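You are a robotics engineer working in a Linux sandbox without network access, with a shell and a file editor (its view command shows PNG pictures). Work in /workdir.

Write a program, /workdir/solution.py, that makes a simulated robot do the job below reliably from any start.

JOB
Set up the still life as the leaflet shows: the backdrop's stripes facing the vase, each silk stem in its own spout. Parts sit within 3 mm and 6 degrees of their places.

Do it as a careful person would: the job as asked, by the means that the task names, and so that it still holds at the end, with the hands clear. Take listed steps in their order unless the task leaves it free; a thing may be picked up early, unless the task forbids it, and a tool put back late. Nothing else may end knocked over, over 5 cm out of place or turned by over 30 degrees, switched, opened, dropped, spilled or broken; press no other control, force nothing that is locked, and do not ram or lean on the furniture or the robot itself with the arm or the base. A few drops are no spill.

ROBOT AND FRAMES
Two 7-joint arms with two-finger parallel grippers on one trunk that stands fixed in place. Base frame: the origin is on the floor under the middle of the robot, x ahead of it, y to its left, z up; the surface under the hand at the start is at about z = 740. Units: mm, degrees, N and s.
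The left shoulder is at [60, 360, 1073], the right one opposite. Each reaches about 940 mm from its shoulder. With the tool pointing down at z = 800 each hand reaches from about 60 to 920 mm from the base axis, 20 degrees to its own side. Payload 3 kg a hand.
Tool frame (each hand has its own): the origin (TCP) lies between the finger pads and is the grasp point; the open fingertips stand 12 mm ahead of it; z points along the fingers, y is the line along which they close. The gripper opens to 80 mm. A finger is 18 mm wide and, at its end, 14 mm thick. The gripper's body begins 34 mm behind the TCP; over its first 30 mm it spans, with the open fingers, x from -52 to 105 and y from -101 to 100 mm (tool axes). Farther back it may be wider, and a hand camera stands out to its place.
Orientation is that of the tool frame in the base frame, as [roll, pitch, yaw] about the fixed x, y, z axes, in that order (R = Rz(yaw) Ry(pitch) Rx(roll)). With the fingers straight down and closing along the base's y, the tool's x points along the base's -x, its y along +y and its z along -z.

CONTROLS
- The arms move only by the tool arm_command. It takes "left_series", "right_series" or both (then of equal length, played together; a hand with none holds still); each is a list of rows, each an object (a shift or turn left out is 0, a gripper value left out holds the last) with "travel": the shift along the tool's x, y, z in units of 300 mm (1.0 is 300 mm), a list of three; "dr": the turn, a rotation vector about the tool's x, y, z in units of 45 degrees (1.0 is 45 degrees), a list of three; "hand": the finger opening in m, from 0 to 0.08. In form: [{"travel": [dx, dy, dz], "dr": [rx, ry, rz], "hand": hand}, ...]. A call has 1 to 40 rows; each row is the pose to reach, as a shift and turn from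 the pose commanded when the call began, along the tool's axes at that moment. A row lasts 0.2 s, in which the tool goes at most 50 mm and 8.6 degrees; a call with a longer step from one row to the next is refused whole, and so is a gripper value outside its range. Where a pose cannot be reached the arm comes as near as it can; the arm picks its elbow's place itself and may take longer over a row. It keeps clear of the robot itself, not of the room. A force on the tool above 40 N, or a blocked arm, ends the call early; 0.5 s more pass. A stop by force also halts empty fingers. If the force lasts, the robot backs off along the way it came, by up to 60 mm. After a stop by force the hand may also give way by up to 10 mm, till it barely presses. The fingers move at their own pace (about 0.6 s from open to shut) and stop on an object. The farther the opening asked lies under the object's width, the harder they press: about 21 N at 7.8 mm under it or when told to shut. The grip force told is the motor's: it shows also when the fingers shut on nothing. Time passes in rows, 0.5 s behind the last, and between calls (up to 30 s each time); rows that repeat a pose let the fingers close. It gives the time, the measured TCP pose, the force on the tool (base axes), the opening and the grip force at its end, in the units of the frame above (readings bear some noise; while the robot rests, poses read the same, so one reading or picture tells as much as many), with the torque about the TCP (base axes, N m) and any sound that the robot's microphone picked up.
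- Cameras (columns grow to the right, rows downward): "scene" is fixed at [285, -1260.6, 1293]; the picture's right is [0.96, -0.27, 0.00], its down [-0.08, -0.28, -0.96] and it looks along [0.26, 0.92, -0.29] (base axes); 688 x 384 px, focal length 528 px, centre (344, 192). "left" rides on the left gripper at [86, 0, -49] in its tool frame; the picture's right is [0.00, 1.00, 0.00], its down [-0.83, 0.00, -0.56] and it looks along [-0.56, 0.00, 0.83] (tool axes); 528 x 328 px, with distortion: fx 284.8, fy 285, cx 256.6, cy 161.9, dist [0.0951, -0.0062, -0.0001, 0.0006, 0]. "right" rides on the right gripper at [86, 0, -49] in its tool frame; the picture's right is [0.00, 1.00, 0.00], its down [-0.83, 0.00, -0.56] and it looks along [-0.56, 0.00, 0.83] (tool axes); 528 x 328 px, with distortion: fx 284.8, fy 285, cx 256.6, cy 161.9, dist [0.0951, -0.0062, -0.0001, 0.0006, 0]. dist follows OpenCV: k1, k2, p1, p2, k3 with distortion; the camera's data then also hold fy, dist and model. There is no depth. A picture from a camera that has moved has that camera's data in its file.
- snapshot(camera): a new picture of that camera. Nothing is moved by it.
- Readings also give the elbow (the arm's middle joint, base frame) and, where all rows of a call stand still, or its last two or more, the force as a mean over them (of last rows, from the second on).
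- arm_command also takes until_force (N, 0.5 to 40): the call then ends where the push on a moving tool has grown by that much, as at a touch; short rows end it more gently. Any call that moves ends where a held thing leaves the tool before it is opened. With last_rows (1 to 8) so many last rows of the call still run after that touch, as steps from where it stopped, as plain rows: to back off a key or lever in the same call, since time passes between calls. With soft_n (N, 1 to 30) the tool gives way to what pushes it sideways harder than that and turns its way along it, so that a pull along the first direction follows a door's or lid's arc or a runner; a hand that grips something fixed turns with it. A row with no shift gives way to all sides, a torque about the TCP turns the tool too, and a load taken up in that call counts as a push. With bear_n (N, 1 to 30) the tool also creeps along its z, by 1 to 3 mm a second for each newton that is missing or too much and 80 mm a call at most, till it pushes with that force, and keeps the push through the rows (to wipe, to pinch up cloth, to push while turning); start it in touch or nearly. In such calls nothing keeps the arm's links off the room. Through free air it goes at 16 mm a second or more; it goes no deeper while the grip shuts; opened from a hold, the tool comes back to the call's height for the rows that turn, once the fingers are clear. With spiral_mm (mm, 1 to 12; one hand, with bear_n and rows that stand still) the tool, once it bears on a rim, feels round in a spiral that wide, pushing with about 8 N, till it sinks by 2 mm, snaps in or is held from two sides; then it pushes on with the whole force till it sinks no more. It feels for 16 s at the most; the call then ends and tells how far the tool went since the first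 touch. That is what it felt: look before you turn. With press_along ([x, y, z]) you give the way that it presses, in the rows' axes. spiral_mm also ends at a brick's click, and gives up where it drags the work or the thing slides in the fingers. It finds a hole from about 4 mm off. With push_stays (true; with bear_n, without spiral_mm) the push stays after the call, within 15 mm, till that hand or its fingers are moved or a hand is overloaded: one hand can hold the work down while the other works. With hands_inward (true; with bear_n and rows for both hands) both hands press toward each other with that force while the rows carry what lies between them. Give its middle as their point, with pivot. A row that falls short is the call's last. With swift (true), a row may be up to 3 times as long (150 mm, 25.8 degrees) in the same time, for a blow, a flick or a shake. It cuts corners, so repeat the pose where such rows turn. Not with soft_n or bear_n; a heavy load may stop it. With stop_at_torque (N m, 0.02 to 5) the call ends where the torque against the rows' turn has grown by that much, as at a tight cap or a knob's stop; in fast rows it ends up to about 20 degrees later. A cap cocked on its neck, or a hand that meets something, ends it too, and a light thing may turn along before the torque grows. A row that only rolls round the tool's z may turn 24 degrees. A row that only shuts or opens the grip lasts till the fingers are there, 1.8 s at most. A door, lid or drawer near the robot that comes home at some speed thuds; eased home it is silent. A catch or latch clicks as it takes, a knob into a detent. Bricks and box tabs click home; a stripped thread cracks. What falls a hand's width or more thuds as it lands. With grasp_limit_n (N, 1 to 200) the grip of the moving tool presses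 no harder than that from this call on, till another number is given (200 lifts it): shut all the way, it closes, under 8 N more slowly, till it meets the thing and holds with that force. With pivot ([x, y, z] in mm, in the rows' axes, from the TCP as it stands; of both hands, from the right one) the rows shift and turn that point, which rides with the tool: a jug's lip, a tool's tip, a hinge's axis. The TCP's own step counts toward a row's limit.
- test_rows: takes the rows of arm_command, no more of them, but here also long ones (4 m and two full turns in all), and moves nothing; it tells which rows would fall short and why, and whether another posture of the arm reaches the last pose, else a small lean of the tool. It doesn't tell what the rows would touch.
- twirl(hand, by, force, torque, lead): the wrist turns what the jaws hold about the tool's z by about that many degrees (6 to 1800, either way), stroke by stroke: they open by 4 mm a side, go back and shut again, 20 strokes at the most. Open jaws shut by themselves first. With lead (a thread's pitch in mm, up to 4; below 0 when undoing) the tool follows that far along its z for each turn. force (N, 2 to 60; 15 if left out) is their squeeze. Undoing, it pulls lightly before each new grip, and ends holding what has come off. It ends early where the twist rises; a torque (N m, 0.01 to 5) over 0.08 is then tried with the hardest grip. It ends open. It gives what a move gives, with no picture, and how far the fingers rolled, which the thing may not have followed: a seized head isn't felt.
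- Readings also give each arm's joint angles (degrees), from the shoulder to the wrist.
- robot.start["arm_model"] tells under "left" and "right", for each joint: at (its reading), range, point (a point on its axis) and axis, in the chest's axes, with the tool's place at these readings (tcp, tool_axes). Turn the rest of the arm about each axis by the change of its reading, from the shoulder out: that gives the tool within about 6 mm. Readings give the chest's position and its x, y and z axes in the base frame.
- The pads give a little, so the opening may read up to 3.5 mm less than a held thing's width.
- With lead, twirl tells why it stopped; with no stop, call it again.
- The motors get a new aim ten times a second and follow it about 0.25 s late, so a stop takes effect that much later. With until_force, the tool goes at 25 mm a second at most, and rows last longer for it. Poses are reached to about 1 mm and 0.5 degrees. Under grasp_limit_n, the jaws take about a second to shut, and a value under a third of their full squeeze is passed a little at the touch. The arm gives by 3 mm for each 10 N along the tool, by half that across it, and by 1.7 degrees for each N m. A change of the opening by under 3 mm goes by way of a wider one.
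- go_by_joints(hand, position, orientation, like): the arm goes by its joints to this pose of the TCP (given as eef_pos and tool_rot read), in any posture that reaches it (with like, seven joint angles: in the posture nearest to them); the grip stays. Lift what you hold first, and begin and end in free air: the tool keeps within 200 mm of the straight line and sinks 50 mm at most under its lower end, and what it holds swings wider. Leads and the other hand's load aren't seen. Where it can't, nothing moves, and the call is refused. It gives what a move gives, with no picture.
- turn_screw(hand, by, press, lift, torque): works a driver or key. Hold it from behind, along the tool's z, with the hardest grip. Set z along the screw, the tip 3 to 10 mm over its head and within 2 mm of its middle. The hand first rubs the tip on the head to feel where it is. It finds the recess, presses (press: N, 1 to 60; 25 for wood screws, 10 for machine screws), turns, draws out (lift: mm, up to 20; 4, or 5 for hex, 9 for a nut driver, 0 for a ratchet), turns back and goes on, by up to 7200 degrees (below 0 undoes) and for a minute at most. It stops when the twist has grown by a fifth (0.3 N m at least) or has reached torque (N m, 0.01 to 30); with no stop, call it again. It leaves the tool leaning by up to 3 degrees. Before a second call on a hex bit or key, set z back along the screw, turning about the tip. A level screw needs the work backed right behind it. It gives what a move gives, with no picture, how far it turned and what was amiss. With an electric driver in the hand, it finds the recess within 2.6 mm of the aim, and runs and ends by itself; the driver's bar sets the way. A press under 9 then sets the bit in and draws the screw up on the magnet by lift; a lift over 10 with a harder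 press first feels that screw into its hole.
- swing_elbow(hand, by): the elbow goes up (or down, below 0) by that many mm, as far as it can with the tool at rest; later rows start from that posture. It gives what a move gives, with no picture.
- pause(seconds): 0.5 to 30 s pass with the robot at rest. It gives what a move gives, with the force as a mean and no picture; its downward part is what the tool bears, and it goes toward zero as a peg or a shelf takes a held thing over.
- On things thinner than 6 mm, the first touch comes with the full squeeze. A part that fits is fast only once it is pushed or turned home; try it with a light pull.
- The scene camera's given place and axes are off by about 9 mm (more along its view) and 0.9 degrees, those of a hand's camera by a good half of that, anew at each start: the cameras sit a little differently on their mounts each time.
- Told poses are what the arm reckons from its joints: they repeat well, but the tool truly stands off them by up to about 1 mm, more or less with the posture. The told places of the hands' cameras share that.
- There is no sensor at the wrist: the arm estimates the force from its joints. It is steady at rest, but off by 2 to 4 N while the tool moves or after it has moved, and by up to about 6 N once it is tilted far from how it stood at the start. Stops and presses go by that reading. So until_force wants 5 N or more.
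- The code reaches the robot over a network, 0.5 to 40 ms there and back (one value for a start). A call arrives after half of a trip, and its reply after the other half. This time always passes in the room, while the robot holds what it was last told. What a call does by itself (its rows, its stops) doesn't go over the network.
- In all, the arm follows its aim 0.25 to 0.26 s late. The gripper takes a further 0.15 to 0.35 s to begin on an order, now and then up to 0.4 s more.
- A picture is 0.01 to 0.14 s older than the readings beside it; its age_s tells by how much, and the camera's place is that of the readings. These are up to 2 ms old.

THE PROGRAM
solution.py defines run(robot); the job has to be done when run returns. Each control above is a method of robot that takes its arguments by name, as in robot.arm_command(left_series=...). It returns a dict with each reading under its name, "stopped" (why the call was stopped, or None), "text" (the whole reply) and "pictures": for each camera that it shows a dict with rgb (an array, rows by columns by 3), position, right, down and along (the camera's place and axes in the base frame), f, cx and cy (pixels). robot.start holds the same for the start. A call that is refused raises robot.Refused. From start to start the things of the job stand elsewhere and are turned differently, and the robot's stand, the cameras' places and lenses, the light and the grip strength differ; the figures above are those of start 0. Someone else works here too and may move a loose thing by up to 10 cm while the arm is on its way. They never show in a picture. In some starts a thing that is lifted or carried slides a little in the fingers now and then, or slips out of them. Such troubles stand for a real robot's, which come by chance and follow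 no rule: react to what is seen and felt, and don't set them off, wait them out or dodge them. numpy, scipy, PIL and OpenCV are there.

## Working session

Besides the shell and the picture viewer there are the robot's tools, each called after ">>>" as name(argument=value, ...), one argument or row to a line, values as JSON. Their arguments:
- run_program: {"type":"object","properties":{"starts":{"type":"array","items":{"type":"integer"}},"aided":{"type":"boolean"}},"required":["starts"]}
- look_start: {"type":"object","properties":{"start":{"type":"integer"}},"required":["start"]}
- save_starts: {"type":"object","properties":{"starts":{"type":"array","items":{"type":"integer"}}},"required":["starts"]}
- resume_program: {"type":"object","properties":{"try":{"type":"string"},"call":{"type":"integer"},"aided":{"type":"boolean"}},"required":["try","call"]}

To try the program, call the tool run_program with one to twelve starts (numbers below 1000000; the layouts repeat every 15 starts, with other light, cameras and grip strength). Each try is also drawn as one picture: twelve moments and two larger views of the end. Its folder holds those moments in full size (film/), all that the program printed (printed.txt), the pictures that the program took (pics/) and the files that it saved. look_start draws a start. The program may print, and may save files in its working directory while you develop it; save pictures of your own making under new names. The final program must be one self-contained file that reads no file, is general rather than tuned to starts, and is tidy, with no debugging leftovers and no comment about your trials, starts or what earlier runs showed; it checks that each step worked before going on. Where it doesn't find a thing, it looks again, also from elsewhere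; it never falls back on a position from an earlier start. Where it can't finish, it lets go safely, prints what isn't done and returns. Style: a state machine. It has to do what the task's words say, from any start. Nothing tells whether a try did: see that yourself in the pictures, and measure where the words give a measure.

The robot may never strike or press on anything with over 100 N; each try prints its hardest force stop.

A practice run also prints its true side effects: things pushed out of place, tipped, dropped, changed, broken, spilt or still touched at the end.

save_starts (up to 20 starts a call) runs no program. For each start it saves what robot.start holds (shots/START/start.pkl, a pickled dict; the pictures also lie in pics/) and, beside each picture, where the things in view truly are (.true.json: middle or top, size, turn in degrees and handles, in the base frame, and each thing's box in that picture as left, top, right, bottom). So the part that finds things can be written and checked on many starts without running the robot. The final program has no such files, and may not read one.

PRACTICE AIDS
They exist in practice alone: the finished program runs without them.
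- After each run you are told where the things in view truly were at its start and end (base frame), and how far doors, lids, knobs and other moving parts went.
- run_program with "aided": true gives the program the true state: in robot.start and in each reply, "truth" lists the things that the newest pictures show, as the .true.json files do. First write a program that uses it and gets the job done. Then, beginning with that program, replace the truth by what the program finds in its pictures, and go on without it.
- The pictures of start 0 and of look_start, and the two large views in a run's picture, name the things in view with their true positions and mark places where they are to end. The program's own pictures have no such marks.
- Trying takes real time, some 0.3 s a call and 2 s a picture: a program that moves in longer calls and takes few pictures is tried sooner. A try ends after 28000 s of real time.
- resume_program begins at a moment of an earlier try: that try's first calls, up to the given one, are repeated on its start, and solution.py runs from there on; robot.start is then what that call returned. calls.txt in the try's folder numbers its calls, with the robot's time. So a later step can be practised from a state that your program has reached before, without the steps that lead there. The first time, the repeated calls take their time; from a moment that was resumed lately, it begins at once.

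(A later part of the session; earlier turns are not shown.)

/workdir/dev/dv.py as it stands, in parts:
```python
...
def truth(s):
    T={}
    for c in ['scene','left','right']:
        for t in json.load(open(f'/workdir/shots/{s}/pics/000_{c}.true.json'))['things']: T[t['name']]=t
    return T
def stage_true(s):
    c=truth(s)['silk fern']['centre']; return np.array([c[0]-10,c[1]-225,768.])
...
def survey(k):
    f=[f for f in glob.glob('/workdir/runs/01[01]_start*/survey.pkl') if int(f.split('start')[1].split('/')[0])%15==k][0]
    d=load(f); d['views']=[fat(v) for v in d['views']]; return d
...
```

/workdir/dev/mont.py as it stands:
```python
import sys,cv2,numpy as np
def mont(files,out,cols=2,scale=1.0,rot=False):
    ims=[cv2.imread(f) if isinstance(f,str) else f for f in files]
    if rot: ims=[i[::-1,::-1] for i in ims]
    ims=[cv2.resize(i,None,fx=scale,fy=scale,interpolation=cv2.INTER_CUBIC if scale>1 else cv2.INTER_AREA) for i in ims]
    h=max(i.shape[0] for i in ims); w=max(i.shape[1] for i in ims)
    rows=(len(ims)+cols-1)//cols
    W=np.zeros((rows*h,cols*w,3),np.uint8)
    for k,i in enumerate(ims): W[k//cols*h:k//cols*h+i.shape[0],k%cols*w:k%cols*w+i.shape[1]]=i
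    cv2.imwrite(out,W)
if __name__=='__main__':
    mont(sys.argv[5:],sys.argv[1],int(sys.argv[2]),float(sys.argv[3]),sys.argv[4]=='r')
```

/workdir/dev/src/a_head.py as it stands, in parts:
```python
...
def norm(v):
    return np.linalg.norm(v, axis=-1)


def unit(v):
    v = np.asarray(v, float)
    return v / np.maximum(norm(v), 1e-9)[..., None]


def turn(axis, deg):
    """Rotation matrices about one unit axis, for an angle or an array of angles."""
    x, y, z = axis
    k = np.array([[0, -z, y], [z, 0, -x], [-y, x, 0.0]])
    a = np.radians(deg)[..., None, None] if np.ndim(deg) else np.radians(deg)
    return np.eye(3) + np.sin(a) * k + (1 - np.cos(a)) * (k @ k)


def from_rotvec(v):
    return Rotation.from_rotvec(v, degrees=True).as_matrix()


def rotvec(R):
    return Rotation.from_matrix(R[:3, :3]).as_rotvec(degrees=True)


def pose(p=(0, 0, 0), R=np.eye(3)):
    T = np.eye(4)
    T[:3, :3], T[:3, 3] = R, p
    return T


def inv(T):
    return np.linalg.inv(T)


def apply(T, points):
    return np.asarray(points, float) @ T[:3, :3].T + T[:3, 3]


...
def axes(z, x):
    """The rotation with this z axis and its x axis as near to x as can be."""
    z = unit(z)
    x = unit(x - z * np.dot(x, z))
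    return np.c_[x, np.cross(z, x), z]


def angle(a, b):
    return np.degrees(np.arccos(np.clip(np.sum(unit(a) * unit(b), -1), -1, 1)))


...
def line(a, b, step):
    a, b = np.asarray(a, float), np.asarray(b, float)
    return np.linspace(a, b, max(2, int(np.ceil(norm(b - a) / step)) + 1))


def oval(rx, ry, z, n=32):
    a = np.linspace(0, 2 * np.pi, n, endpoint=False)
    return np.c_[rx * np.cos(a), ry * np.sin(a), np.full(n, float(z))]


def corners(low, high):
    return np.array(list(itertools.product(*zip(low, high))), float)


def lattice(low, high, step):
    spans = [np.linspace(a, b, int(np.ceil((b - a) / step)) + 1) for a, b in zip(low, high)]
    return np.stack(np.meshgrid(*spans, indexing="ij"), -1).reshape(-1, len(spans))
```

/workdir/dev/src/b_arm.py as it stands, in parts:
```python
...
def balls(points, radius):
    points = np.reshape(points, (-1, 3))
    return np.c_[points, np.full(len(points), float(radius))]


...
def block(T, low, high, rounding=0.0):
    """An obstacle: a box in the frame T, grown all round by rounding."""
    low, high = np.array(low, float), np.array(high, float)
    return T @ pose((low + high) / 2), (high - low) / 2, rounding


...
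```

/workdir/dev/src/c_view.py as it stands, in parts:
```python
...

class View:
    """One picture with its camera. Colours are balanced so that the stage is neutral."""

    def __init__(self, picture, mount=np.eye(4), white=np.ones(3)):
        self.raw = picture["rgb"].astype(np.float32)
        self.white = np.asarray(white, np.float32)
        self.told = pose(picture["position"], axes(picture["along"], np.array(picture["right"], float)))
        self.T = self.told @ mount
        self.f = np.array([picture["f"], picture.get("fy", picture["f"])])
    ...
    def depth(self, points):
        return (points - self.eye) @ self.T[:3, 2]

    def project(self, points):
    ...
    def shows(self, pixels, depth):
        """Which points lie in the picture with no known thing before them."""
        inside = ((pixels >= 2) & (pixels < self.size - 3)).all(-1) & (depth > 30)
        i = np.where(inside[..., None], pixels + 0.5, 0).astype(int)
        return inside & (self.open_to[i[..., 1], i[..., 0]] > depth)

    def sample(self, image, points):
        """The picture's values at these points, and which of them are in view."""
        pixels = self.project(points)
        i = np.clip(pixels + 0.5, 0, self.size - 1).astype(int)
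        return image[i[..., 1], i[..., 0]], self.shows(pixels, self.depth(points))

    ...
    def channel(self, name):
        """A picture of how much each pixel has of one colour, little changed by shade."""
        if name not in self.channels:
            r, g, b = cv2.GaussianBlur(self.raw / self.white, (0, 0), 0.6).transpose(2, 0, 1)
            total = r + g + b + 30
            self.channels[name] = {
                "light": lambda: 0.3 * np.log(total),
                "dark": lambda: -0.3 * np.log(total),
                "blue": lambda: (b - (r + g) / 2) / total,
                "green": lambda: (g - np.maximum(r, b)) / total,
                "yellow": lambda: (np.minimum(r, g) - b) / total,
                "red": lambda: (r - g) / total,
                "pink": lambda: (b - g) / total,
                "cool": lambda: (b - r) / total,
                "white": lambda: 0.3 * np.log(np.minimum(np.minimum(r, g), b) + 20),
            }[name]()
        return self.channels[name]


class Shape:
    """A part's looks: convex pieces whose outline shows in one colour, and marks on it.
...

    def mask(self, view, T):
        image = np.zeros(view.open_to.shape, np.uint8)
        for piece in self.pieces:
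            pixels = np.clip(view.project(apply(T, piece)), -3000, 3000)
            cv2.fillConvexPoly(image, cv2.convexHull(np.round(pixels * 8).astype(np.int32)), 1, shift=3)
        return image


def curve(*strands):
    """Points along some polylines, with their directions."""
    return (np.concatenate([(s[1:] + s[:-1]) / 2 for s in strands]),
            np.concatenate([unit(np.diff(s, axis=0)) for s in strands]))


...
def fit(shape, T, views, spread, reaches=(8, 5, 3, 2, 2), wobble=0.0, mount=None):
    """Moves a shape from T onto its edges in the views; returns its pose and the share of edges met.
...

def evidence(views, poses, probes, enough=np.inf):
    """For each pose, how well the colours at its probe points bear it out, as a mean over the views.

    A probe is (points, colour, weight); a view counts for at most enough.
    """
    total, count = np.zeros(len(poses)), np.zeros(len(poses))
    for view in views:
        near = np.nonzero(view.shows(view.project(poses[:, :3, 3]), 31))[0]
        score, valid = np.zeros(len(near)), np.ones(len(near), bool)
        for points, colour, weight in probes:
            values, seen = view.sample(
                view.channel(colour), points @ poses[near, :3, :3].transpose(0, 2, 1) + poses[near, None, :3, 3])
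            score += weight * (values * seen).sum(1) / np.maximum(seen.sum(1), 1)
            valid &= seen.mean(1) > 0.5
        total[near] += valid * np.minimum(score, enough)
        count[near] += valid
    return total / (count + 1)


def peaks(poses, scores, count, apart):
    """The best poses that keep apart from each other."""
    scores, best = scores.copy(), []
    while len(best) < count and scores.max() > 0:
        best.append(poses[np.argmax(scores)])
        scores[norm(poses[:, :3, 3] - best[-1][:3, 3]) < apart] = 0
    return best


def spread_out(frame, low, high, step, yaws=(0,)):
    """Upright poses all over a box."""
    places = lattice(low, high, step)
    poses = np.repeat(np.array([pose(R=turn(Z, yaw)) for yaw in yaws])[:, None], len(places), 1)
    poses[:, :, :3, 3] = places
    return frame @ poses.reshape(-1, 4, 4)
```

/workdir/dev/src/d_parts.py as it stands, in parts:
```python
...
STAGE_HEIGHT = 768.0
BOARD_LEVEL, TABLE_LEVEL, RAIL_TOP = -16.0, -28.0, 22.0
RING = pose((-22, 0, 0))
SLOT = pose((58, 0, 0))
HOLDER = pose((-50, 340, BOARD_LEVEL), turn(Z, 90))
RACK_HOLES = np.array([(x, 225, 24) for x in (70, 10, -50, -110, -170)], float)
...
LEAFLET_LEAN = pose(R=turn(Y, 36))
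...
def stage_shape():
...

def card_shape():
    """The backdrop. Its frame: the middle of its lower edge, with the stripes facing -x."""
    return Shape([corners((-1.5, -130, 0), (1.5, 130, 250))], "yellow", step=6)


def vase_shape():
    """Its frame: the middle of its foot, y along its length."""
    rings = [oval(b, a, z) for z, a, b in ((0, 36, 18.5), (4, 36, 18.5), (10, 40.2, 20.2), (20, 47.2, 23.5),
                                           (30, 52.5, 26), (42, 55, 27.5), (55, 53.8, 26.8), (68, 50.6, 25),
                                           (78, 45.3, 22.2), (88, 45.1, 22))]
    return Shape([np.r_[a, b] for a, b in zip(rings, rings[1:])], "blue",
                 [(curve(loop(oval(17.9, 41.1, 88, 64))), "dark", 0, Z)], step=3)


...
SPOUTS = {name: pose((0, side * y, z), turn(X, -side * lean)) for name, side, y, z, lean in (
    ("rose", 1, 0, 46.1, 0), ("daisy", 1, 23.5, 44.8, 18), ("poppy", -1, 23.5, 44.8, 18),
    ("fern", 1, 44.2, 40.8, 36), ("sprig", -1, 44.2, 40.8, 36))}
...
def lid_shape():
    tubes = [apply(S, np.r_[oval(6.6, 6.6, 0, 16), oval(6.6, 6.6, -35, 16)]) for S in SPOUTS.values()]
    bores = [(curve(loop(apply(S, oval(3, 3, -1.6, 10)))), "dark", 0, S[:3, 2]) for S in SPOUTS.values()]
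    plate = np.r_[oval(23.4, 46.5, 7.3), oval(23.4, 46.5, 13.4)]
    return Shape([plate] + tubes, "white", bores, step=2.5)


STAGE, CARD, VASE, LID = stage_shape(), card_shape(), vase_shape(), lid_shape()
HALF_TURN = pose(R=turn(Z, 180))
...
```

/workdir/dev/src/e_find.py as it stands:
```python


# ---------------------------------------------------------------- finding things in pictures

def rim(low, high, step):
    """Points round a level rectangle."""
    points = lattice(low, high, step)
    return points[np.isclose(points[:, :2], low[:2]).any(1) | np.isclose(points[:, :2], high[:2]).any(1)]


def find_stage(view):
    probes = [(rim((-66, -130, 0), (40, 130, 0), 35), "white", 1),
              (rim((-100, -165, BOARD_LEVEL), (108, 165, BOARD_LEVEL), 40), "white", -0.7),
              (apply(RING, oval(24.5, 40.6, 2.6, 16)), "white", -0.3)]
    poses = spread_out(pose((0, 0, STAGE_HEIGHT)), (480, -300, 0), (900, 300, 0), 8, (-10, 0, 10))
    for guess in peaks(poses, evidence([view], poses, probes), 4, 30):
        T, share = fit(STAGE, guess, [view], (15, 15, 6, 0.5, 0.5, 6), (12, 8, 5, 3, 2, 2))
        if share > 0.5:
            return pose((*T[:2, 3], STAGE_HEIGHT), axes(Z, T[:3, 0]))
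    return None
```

View /tmp/m.png

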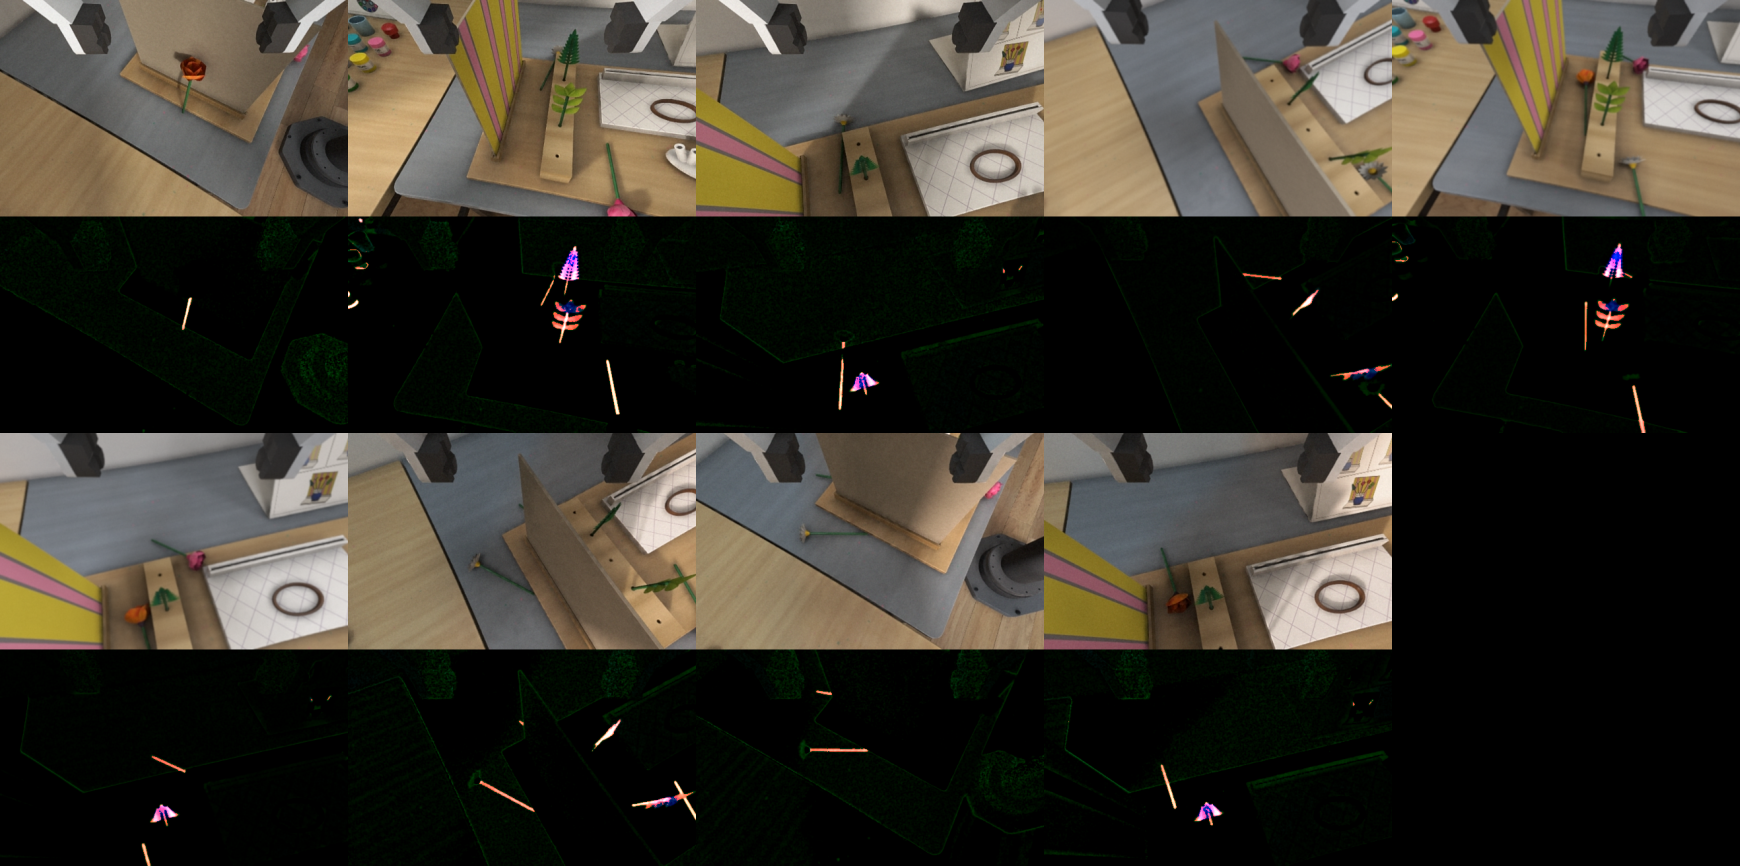

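```bash
cd /workdir/dev; python3 - <<'E'
s=open('src/c_view.py').read()
a=s.index("def evidence("); b=s.index("def peaks(")
s=s[:a]+'''def evidence(views, poses, probes):
    """For each pose, how well the colours at its probe points bear it out. A probe is (points, colour, weight)."""
    poses, score = np.asarray(poses), 0
    for points, colour, weight in probes:
        places = points @ poses[:, :3, :3].transpose(0, 2, 1) + poses[:, None, :3, 3]
        middles = places.mean(1)
        total, count = np.zeros(places.shape[:2]), np.zeros(places.shape[:2])
        for view in views:
            near = (abs(view.project(middles) - view.centre) < view.size / 2 + 90).all(1)
            values, seen = view.sample(view.channel(colour), places[near])
            total[near] += values * seen
            count[near] += seen
        score = score + weight * (total / (count + 0.5)).mean(1)
    return score


'''+s[b:]
a=s.index("            self.channels[name] = {"); b=s.index("        return self.channels[name]")
s=s[:a]+'''            pale = 0.3 * np.log(np.minimum(np.minimum(r, g), b) + 20)
            self.channels[name] = {
                "dark": lambda: -0.3 * np.log(total),
                "white": lambda: pale - np.median(pale),
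                "blue": lambda: (b - (r + g) / 2) / total,
                "green": lambda: (g - np.maximum(r, b)) / total,
                "yellow": lambda: (np.minimum(r, g) - b) / total,
                "red": lambda: (r - g) / total,
                "pink": lambda: (b - g) / total,
                "stalk": lambda: ramp(cv2.dilate(self.channel("green"), None), 0.01, 0.045),
                "glaze": lambda: ramp(self.channel("blue"), 0.08, 0.16),
                "rose": lambda: ramp(self.channel("red"), 0.14, 0.22) * ramp(self.channel("pink"), -0.04, 0.0),
                "poppy": lambda: ramp(self.channel("red"), 0.17, 0.25) * ramp(self.channel("pink"), -0.03, -0.07),
                "daisy": lambda: ramp(cv2.dilate(self.channel("yellow"), None), 0.14, 0.22),
                "fern": lambda: self.channel("stalk") * ramp(self.channel("yellow"), 0.12, 0.06),
                "sprig": lambda: ramp(self.channel("green"), -0.01, 0.02) * ramp(self.channel("yellow"), 0.08, 0.15),
            }[name]()
'''+s[b:]
s=s.replace('''class View:''','''def ramp(x, zero, one):
    return np.clip((x - zero) / (one - zero), 0, 1)


class View:''')
a=s.index("    def mask(self"); b=s.index("def curve(")
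s=s[:a]+'''
class Rod(Shape):
    """A green stem along z between two heights, with some leaf blades. Its ends count if they are its true ends."""

    def __init__(self, low, high, tip=False, neck=False, blades=()):
        super().__init__(blades, "green", step=3)
        self.heights = np.arange(low + 2, high - 1, 2.0)
        self.ends = [(low, -1)] * tip + [(high, 1)] * neck

    def features(self, view, T):
        axis = T[:3, 2]
        middles = T[:3, 3] + self.heights[:, None] * axis
        side = STEM_RADIUS * unit(np.cross(axis, middles - view.eye))
        points, along = [middles + side, middles - side], [axis + 0 * side, -axis + 0 * side]
        for height, outward in self.ends:
            sight = unit(T[:3, 3] + height * axis - view.eye)
            side = unit(np.cross(axis, sight))
            if outward < 0 or sight @ axis > -0.35:
                rim = 1.6 * np.sign(sight @ axis) * np.cross(side, axis) * (outward < 0)
                points.append(T[:3, 3] + height * axis + rim + np.linspace(-0.6, 0.6, 4)[:, None] * side)
                along.append(np.tile(-outward * side, (4, 1)))
        yield np.concatenate(points), np.concatenate(along), "green", 0
        yield from super().features(view, T)


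'''+s[b:]
open('src/c_view.py','w').write(s)

s=open('src/d_parts.py').read()
s=s.replace("HOLDER = pose((-50, 340, BOARD_LEVEL), turn(Z, 90))","HOLDER = pose((-50, 343, BOARD_LEVEL), turn(Z, 90))")
a=s.index("def card_shape"); b=s.index("def vase_shape")
s=s[:a]+'''def card_shape():
    """The backdrop. Its frame: the middle of its lower edge, with the stripes facing -x."""
    face = [(-1.5, 130, 0), (-1.5, -130, 0), (-1.5, -130, 250), (-1.5, 130, 250), (-1.5, 130, 0)]
    edges = [line(a, b, 8) for a, b in zip(face, face[1:])]
    for y in (-92.7, -30.9, 30.9, 92.7):
        edges += [line((-1.5, y + 10.7, 4), (-1.5, y + 10.7, 246), 12), line((-1.5, y - 10.7, 246), (-1.5, y - 10.7, 4), 12)]
    return Shape([], "", [(curve(*edges), "yellow", 0, -X)])


'''+s[b:]
a=s.index("STAGE, CARD, VASE, LID ="); 
s=s[:a]+'''STAGE = stage_shape()
LEAFLET = Shape([apply(LEAFLET_LEAN, corners((0, -210, 0), (0.5, 210, 328)))], "white", step=8)
HALF_TURN = pose(R=turn(Z, 180))


class Part:
    """A loose part: its looks, its bulk as rounded boxes (low, high, rounding) and its probe points."""

    def __init__(self, shape, boxes, probes, middle):
        self.shape, self.boxes, self.probes, self.middle = shape, boxes, probes, np.array((0.0, 0, middle))
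        self.balls = np.concatenate([balls(lattice(low, high, max(1.2 * r, 5 if low[:2] == high[:2] else 18)), r)
                                     for low, high, r in boxes])

    def blocks(self, T):
        return [block(T, *box) for box in self.boxes]

    def balls_at(self, T):
        return np.c_[apply(T, self.balls[:, :3]), self.balls[:, 3]]


class Stem(Part):
    """A silk stem. Its frame: its tip, z toward its head; a leaf's blade spreads along y."""

    def __init__(self, bare, length, head, probes, blades=()):
        self.bare, self.length, self.is_leaf = bare, length, bool(blades)
        probes = [(line(4 * Z, (bare - 4) * Z, 5), "stalk", 1), (line(-6 * Z, -14 * Z, 4), "stalk", -0.3), *probes]
        super().__init__(Rod(0, bare, True, not blades, blades), [((0, 0, 2), (0, 0, bare), STEM_RADIUS), *head],
                         probes, length / 2)


def bloom(name, bare):
    head = [((0, 0, bare + 4), (0, 0, bare + 8), 4.5), ((-5.5, -5.5, bare + 22), (5.5, 5.5, bare + 22), 14)]
    points = np.r_[line((bare + 12) * Z, (bare + 30) * Z, 5), oval(11, 11, bare + 24, 6)]
    return Stem(bare, bare + 35, head, [(points, name, 1)])


def daisy():
    head = [((0, 0, 134), (0, 0, 138), 4.5), ((-14, -14, 143), (14, 14, 143), 6.5)]
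    return Stem(130, 148, head, [(line(133 * Z, 141 * Z, 2), "daisy", 1), (line(136 * Z, 150 * Z, 4), "stalk", -0.3)])


def leaf(name, bare, length, outlines, boxes):
    blades = [np.array([(x, side * y, z) for y, z in outline for x in (-0.4, 0.4)])
              for outline in outlines for side in (1, -1)]
    points = np.concatenate([(blade + 2 * blade.mean(0))[::2] / 3 for blade in blades])
    return Stem(bare, length, [((0, -y, low), (0, y, high), 2.5) for y, low, high in boxes], [(points, name, 1)], blades)


def lid_probes():
    inside = np.r_[oval(15, 36, 13, 10), [apply(S, -8 * Z) for S in SPOUTS.values()]]
    return [(inside, "white", 1), (oval(40, 64, 0, 16), "white", -1)]


PARTS = {
    "backdrop": Part(card_shape(), [((0, -128, 2), (0, 128, 248), 2)], [], 125),
    "vase": Part(vase_shape(), [((0, -18, 18), (0, 18, 24), 18), ((0, -28, 40), (0, 28, 60), 27.5),
                                ((-12, -35, 78), (12, 35, 78), 10)],
                 [(np.r_[oval(18, 44, 40, 10), oval(14, 36, 78, 8)], "glaze", 1), (oval(42, 70, 45, 16), "glaze", -0.7)], 44),
    "lid": Part(lid_shape(), [((-14, -37, 7), (14, 37, 7), 7), ((0, -26, 20), (0, 26, 30), 6.5),
                              ((0, -42, 36), (0, 42, 39), 7)], lid_probes(), 22),
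    "rose": bloom("rose", 100),
    "daisy": daisy(),
    "poppy": bloom("poppy", 120),
    "sprig": leaf("sprig", 78, 155, [[(1, z), (10, z), (18, z + 5), (22, z + 14), (22, z + 23), (12, z + 21), (4, z + 13)]
                                     for z in (79, 102, 125)], [(20, 83, 150)]),
    "fern": leaf("fern", 82, 158, [[(0, 83), (10, 83.5), (19.5, 92), (12.5, 118), (6, 146), (0, 157)]],
                 [(20, 86, 108), (12, 108, 132), (5, 132, 155)]),
}
STEMS = [name for name, part in PARTS.items() if isinstance(part, Stem)]
'''
s=s.replace("BOARD_LEVEL, TABLE_LEVEL, RAIL_TOP = -16.0, -28.0, 22.0","BOARD_LEVEL, TABLE_LEVEL, RAIL_TOP = -16.0, -28.0, 22.0\nSTEM_RADIUS = 2.2")
open('src/d_parts.py','w').write(s)

s=open('src/e_find.py').read()
s+='''

def find_leaflet(views, stage):
    inside = np.r_[line((0, -200, 5), (0, 200, 5), 25), line((0, 204, 5), (0, 204, 120), 25)]
    probes = [(apply(LEAFLET_LEAN, inside), "white", 1),
              (np.r_[line((-9, -200, 0), (-9, 200, 0), 25), line((-4, 222, 0), (40, 222, 0), 9)], "white", -1)]
    poses = spread_out(stage, (130, -310, TABLE_LEVEL), (260, -200, TABLE_LEVEL), 5, range(-10, 11, 2))
    guess = poses[np.argmax(evidence(views, poses, probes))]
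    T, share = fit(LEAFLET, guess, views, (6, 10, 0, 0, 0, 2), (6, 4, 3, 2))
    return T if share > 0.3 else None


def views_of(views, T, part, count=5):
    """The nearest few views that show a part."""
    points = apply(T, part.balls[:, :3])
    shown = [(view.shows(view.project(points), view.depth(points)).mean(), view) for view in views]
    shown = [(norm(view.eye - points.mean(0)) / share, k, view) for k, (share, view) in enumerate(shown) if share > 0.3]
    return [view for *_, view in sorted(shown)[:count]]


def find_solid(name, views, stage, tilts):
    """The vase or the lid: first the likely places, then the best fit among its turns at each."""
    part, best = PARTS[name], (0.0, None)
    poses = spread_out(stage, (-270, -480, BOARD_LEVEL), (340, 480, BOARD_LEVEL), 12, (0, 60, 120))
    for place in peaks(poses, evidence(views, poses, part.probes), 4, 60):
        near = views_of(views, place, part)
        turns = [turn(Z, yaw) @ from_rotvec(tilt) for yaw in range(0, 180, 15) for tilt in tilts]
        poses = np.array([pose(place[:3, 3] + part.middle + by - R @ part.middle, R)
                          for R in turns for by in lattice((-10, -10, -6), (10, 10, -6), 7) + [0, 0, 3]])
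        scores = evidence(near, poses, part.probes).reshape(len(turns), -1)
        for k in np.argsort(-scores.max(1))[:4] if near else ():
            guess = poses[k * scores.shape[1] + np.argmax(scores[k])]
            T, share = fit(part.shape, guess, near, (10, 10, 10, 12, 12, 12), (10, 8, 6, 4, 3, 2, 2))
            share *= (len(near) > 1) * (evidence(near, [T], part.probes)[0] > 0.03)
            best = max(best, (share, T), key=lambda x: x[0])
        if best[0] > 0.7:
            break
    return best


def strokes(view, random):
    """Straight green strokes in a picture, each as the normal of its plane of sight and its two end rays."""
    mask = ((view.channel("green") > 0.018) & (view.open_to > 30)).astype(np.uint8)
    count, labels = cv2.connectedComponents(cv2.dilate(mask, None, iterations=2))
    pixels, labels, found = np.argwhere(mask)[:, ::-1], labels[mask > 0], []
    for label in np.nonzero(np.bincount(labels, minlength=count) > 20)[0]:
        rays = view.rays(pixels[labels == label])
        for _ in range(3):
            if len(rays) < 20:
                break
            normals = unit(np.cross(*rays[random.integers(len(rays), size=(2, 60))]))
            off = abs(rays @ normals.T) * view.f[0]
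            near = off[:, np.argmax((off < 2).sum(0) * (norm(normals) > 0.5))] < 5
            for width in (4, 4):
                _, way, normal = np.linalg.eigh(rays[near].T @ rays[near])[1].T[::-1]
                near = abs(rays @ normal) * view.f[0] < width
            run = rays[near] @ way
            if len(run) > 12 and np.ptp(run) * view.f[0] > 14:
                found.append((normal, rays[near][[np.argmin(run), np.argmax(run)]]))
            rays = rays[abs(rays @ normal) * view.f[0] > 6]
    return found


def green_lines(views, stage):
    """Lines in space along which the views agree on green: poses at their middles, z along them."""
    random = np.random.default_rng(0)
    seen = [(view, *stroke) for view in views for stroke in strokes(view, random)]
    poses = []
    for (one, n1, rays1), (two, n2, rays2) in itertools.combinations(seen, 2):
        if one is two or norm(np.cross(n1, n2)) < 0.12:
            continue
        way = unit(np.cross(n1, n2))
        ends = np.array([a.eye + rays * ((b.eye - a.eye) @ n / (rays @ n + 1e-9))[:, None]
                         for a, rays, b, n in ((one, rays1, two, n2), (two, rays2, one, n1))])
        run = np.sort(ends @ way, axis=1)
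        low, high = run[:, 0].max(), run[:, 1].min()
        middle = ends[0, 0] + way * ((low + high) / 2 - ends[0, 0] @ way)
        x, y, z = apply(inv(stage), middle)
        if high - low > 20 and np.ptp(run) < 200 and -340 < x < 440 and -520 < y < 700 and -40 < z < 250:
            poses.append(pose(middle, axes(way, -Z if abs(way[2]) < 0.95 else X)))
    if not poses:
        return []
    scores = evidence(views, poses, [(line(-25 * Z, 25 * Z, 5), "stalk", 1)])
    lines = []
    for k in np.argsort(-scores)[:200]:
        ends = apply(poses[k], [-20 * Z, 20 * Z])
        if scores[k] > 0.4 and all(norm(apply(inv(T), ends)[:, :2]).max() > 5 for T in lines):
            lines.append(poses[k])
    return lines[:24]


def find_stems(names, views, stage, known):
    """Slides each stem along the green lines, and stands it in the rack's holes, to see where it fits best."""
    lines = [T for T in green_lines(views, stage) if not any(on_stem(name, K, T[:3, 3]) for name, K in known.items())]
    offers = []
    for name in names:
        part = PARTS[name]
        rolls = range(0, 180, 30) if part.is_leaf else (0,)
        groups = [[T @ pose(R=turn(X, flip) @ turn(Z, roll)) @ pose(-s * Z) for flip in (0, 180) for roll in rolls
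                   for s in np.arange(8, part.length if part.is_leaf else part.bare, 3)] for T in lines]
        groups += [[stage @ pose(hole - 36 * Z + by, turn(Z, roll)) for roll in rolls
                    for by in lattice((-3, -3, 0), (3, 3, 0), 3)] for hole in RACK_HOLES]
        for poses in groups:
            scores = evidence(views_of(views, poses[len(poses) // 4], part, 8), poses, part.probes)
            offers.append((scores.max(), name, poses[np.argmax(scores)]))
    found = {}
    for score, name, T in sorted(offers, key=lambda offer: -offer[0]):
        part = PARTS[name]
        taken = any(on_stem(other, K, apply(T, part.middle)) for other, K in {**known, **found}.items())
        if score > 0.75 and name not in found and not taken:
            T, share = fit(part.shape, T, views_of(views, T, part), (3, 3, 3, 3, 3, 10 * part.is_leaf), (4, 3, 2, 2))
            LOG.append((name, score, share))
            if share > 0.4:
                found[name] = T
    return found


def on_stem(name, T, point):
    x, y, z = apply(inv(T), point)
    return name in STEMS and np.hypot(x, y) < 3 and 0 < z < PARTS[name].length
LOG=[]
'''
open('src/e_find.py','w').write(s)
E
cat > t8.py <<'E'
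from dv import *
import sys
NM={'rose':'silk rose','daisy':'silk daisy','poppy':'silk poppy','fern':'silk fern','sprig':'silk leaf sprig','vase':'flat vase','lid':'five spout lid'}
out={}
for k in map(int,sys.argv[1:]) if sys.argv[1:] else range(15):
    d=survey(k); vs=d['views']; S=d['stage']; tr=truth(k); t0=time.time(); txt=[]
    Lf=find_leaflet(vs,S); txt.append('leaflet '+('none' if Lf is None else f"{apply(inv(S),apply(Lf,(96,0,0)))[:2].round()} {rotvec(Lf)[2]:.0f}")+(f" (true {(np.array(tr['flower leaflet']['centre'])-stage_true(k))[:2]} {tr['flower leaflet']['yaw']+90})" if 'flower leaflet' in tr else ''))
    t1=time.time(); P={}
    for n,tl in (('vase',[(0,0,0)]),('lid',[(0,0,0),(0,28,0),(0,-28,0),(20,0,0),(-20,0,0)])):
        sh,T=find_solid(n,vs,S,tl); P[n]=T
        txt.append(f"{n} {sh:.2f} "+('none' if T is None else f"{norm(apply(T,PARTS[n].middle)-tr[NM[n]]['centre']):.1f} t{angle(T[:3,2],Z):.0f}"))
    t2=time.time(); LOG.clear(); F=find_stems(STEMS,vs,S,{}); P.update(F)
    for n in STEMS:
        l=[x for x in LOG if x[0]==n]
        txt.append(f"{n} "+('NONE' if n not in F else f"{l[-1][1]:.2f}/{l[-1][2]:.2f} {norm(apply(F[n],PARTS[n].middle)-tr[NM[n]]['centre']):.1f}"))
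    print(k,*txt,f'{t1-t0:.1f} {t2-t1:.1f} {time.time()-t2:.1f}s',sep=' | ',flush=True); out[k]=(S,Lf,P)
if not sys.argv[1:]: pickle.dump(out,open('layouts.pkl','wb'))
E
python3 t8.py
```

```text
0 | leaflet [ 301. -249.] 1 (true [ 297. -245.] 1.0) | vase 0.60 2.1 t1 | lid 0.89 1.2 t0 | rose 0.93/0.50 77.5 | daisy 1.59/0.51 8.4 | poppy 1.59/0.44 7.8 | sprig 1.32/0.42 4.8 | fern NONE | 0.7 6.2 3.9s
1 | leaflet [ 318. -259.] -2 (true [ 314. -259.] -2.0) | vase 0.65 0.9 t1 | lid 0.30 267.2 t9 | rose 1.79/0.50 8.0 | daisy 1.69/0.49 203.8 | poppy 1.82/0.51 6.1 | sprig 1.43/0.42 5.4 | fern 1.38/0.41 2.6 | 0.6 5.7 3.2s
2 | leaflet [ 295. -259.] 8 | vase 0.56 3.2 t1 | lid 0.27 417.4 t53 | rose 1.78/0.52 6.0 | daisy 1.67/0.45 102.0 | poppy 1.78/0.45 3.4 | sprig NONE | fern NONE | 0.5 5.5 4.2s
3 | leaflet [ 260. -272.] -1 | vase 0.61 0.7 t2 | lid 0.26 324.4 t3 | rose 1.78/0.47 8.5 | daisy 1.72/0.41 6.2 | poppy 0.91/0.42 234.4 | sprig NONE | fern NONE | 0.6 5.4 4.3s
4 | leaflet [ 245. -268.] -1 (true [ 243. -264.] -1.0) | vase 0.52 0.9 t1 | lid 0.29 318.7 t4 | rose 1.74/0.51 6.7 | daisy 1.56/0.49 5.9 | poppy 1.53/0.49 12.7 | sprig 1.31/0.41 4.4 | fern 1.30/0.45 3.4 | 0.6 5.8 2.9s
5 | leaflet [ 301. -247.] 7 | vase 0.59 2.3 t2 | lid 0.86 0.9 t28 | rose 1.74/0.48 6.3 | daisy 1.61/0.48 4.7 | poppy 1.86/0.48 4.1 | sprig NONE | fern 1.22/0.44 3.5 | 0.6 5.2 3.9s
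6 | leaflet [ 279. -251.] -2 (true [ 276. -251.] -1.0) | vase 0.68 1.8 t1 | lid 0.25 279.2 t13 | rose 0.94/0.42 374.0 | daisy 1.70/0.48 49.6 | poppy 1.82/0.49 11.7 | sprig 1.34/0.42 5.2 | fern 1.39/0.42 4.3 | 0.6 5.4 3.2s
7 | leaflet [ 287. -245.] 3 | vase 0.65 1.0 t1 | lid 0.27 293.9 t22 | rose 1.72/0.50 6.9 | daisy 1.69/0.48 3.5 | poppy 1.81/0.48 3.9 | sprig NONE | fern 1.61/0.41 20.9 | 0.6 6.5 4.2s
8 | leaflet [ 295. -245.] 5 | vase 0.61 2.2 t2 | lid 0.33 187.3 t16 | rose 1.67/0.47 5.5 | daisy 1.63/0.54 158.4 | poppy 1.85/0.56 5.5 | sprig 1.25/0.43 4.8 | fern 1.32/0.49 2.5 | 0.6 6.0 3.3s
9 | leaflet [ 248. -268.] 1 | vase 0.68 1.9 t1 | lid 0.30 326.5 t8 | rose 1.81/0.42 9.0 | daisy 1.66/0.48 7.0 | poppy 0.94/0.48 135.0 | sprig 1.18/0.42 5.0 | fern 1.26/0.43 3.8 | 0.6 6.4 3.5s
10 | leaflet [ 260. -250.] -7 | vase 0.77 1.6 t1 | lid 0.22 313.2 t29 | rose NONE | daisy 1.66/0.49 5.4 | poppy NONE | sprig 1.20/0.42 5.0 | fern 1.31/0.43 4.7 | 0.6 4.3 3.8s
11 | leaflet [ 290. -230.] -8 | vase 0.52 3.1 t2 | lid 0.22 361.3 t5 | rose 1.85/0.48 9.1 | daisy 1.66/0.45 7.3 | poppy 1.68/0.45 4.6 | sprig NONE | fern 1.50/0.42 3.1 | 0.6 6.2 3.9s
12 | leaflet [ 260. -260.] 3 | vase 0.62 0.6 t1 | lid 0.31 160.4 t7 | rose 1.82/0.47 6.1 | daisy NONE | poppy 0.81/0.44 273.5 | sprig 1.26/0.44 5.1 | fern 1.35/0.46 2.4 | 0.6 5.9 3.2s
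13 | leaflet [ 272. -265.] 2 | vase 0.73 1.8 t1 | lid 0.33 171.6 t18 | rose 1.77/0.46 8.4 | daisy 1.80/0.55 6.5 | poppy 1.58/0.48 4.8 | sprig 1.33/0.45 5.1 | fern 1.54/0.41 209.7 | 0.6 4.3 3.0s
14 | leaflet [ 317. -244.] 0 | vase 0.59 1.8 t1 | lid 0.29 166.2 t4 | rose 1.86/0.46 9.6 | daisy 1.76/0.57 6.7 | poppy 1.75/0.50 8.0 | sprig 1.24/0.43 4.1 | fern 1.23/0.41 2.4 | 0.6 6.0 2.2s
```

```bash
cd /workdir; ls dev dev/src; wc -l dev/src/*.py; nproc; free -g
```

```text
dev:
ba.py
base.py
build.sh
dv.py
kin.py
layouts.pkl
mont.py
src
t1.py
t2.py
t3.py
t4.py
t5.py
t6.py
t7.py
t8.py
vis.py
x1.py
x2.py
x3.py
x4.py
x5.py
x6.py
xbase.py
xlog.py

dev/src:
a_head.py
b_arm.py
c_view.py
d_parts.py
e_find.py
f_bench.py
  103 dev/src/a_head.py
  370 dev/src/b_arm.py
  297 dev/src/c_view.py
  135 dev/src/d_parts.py
  141 dev/src/e_find.py
  120 dev/src/f_bench.py
 1166 total
2
               total        used        free      shared  buff/cache   available
Mem:               3           0           3           0           0           3
Swap:              0           0           0
```

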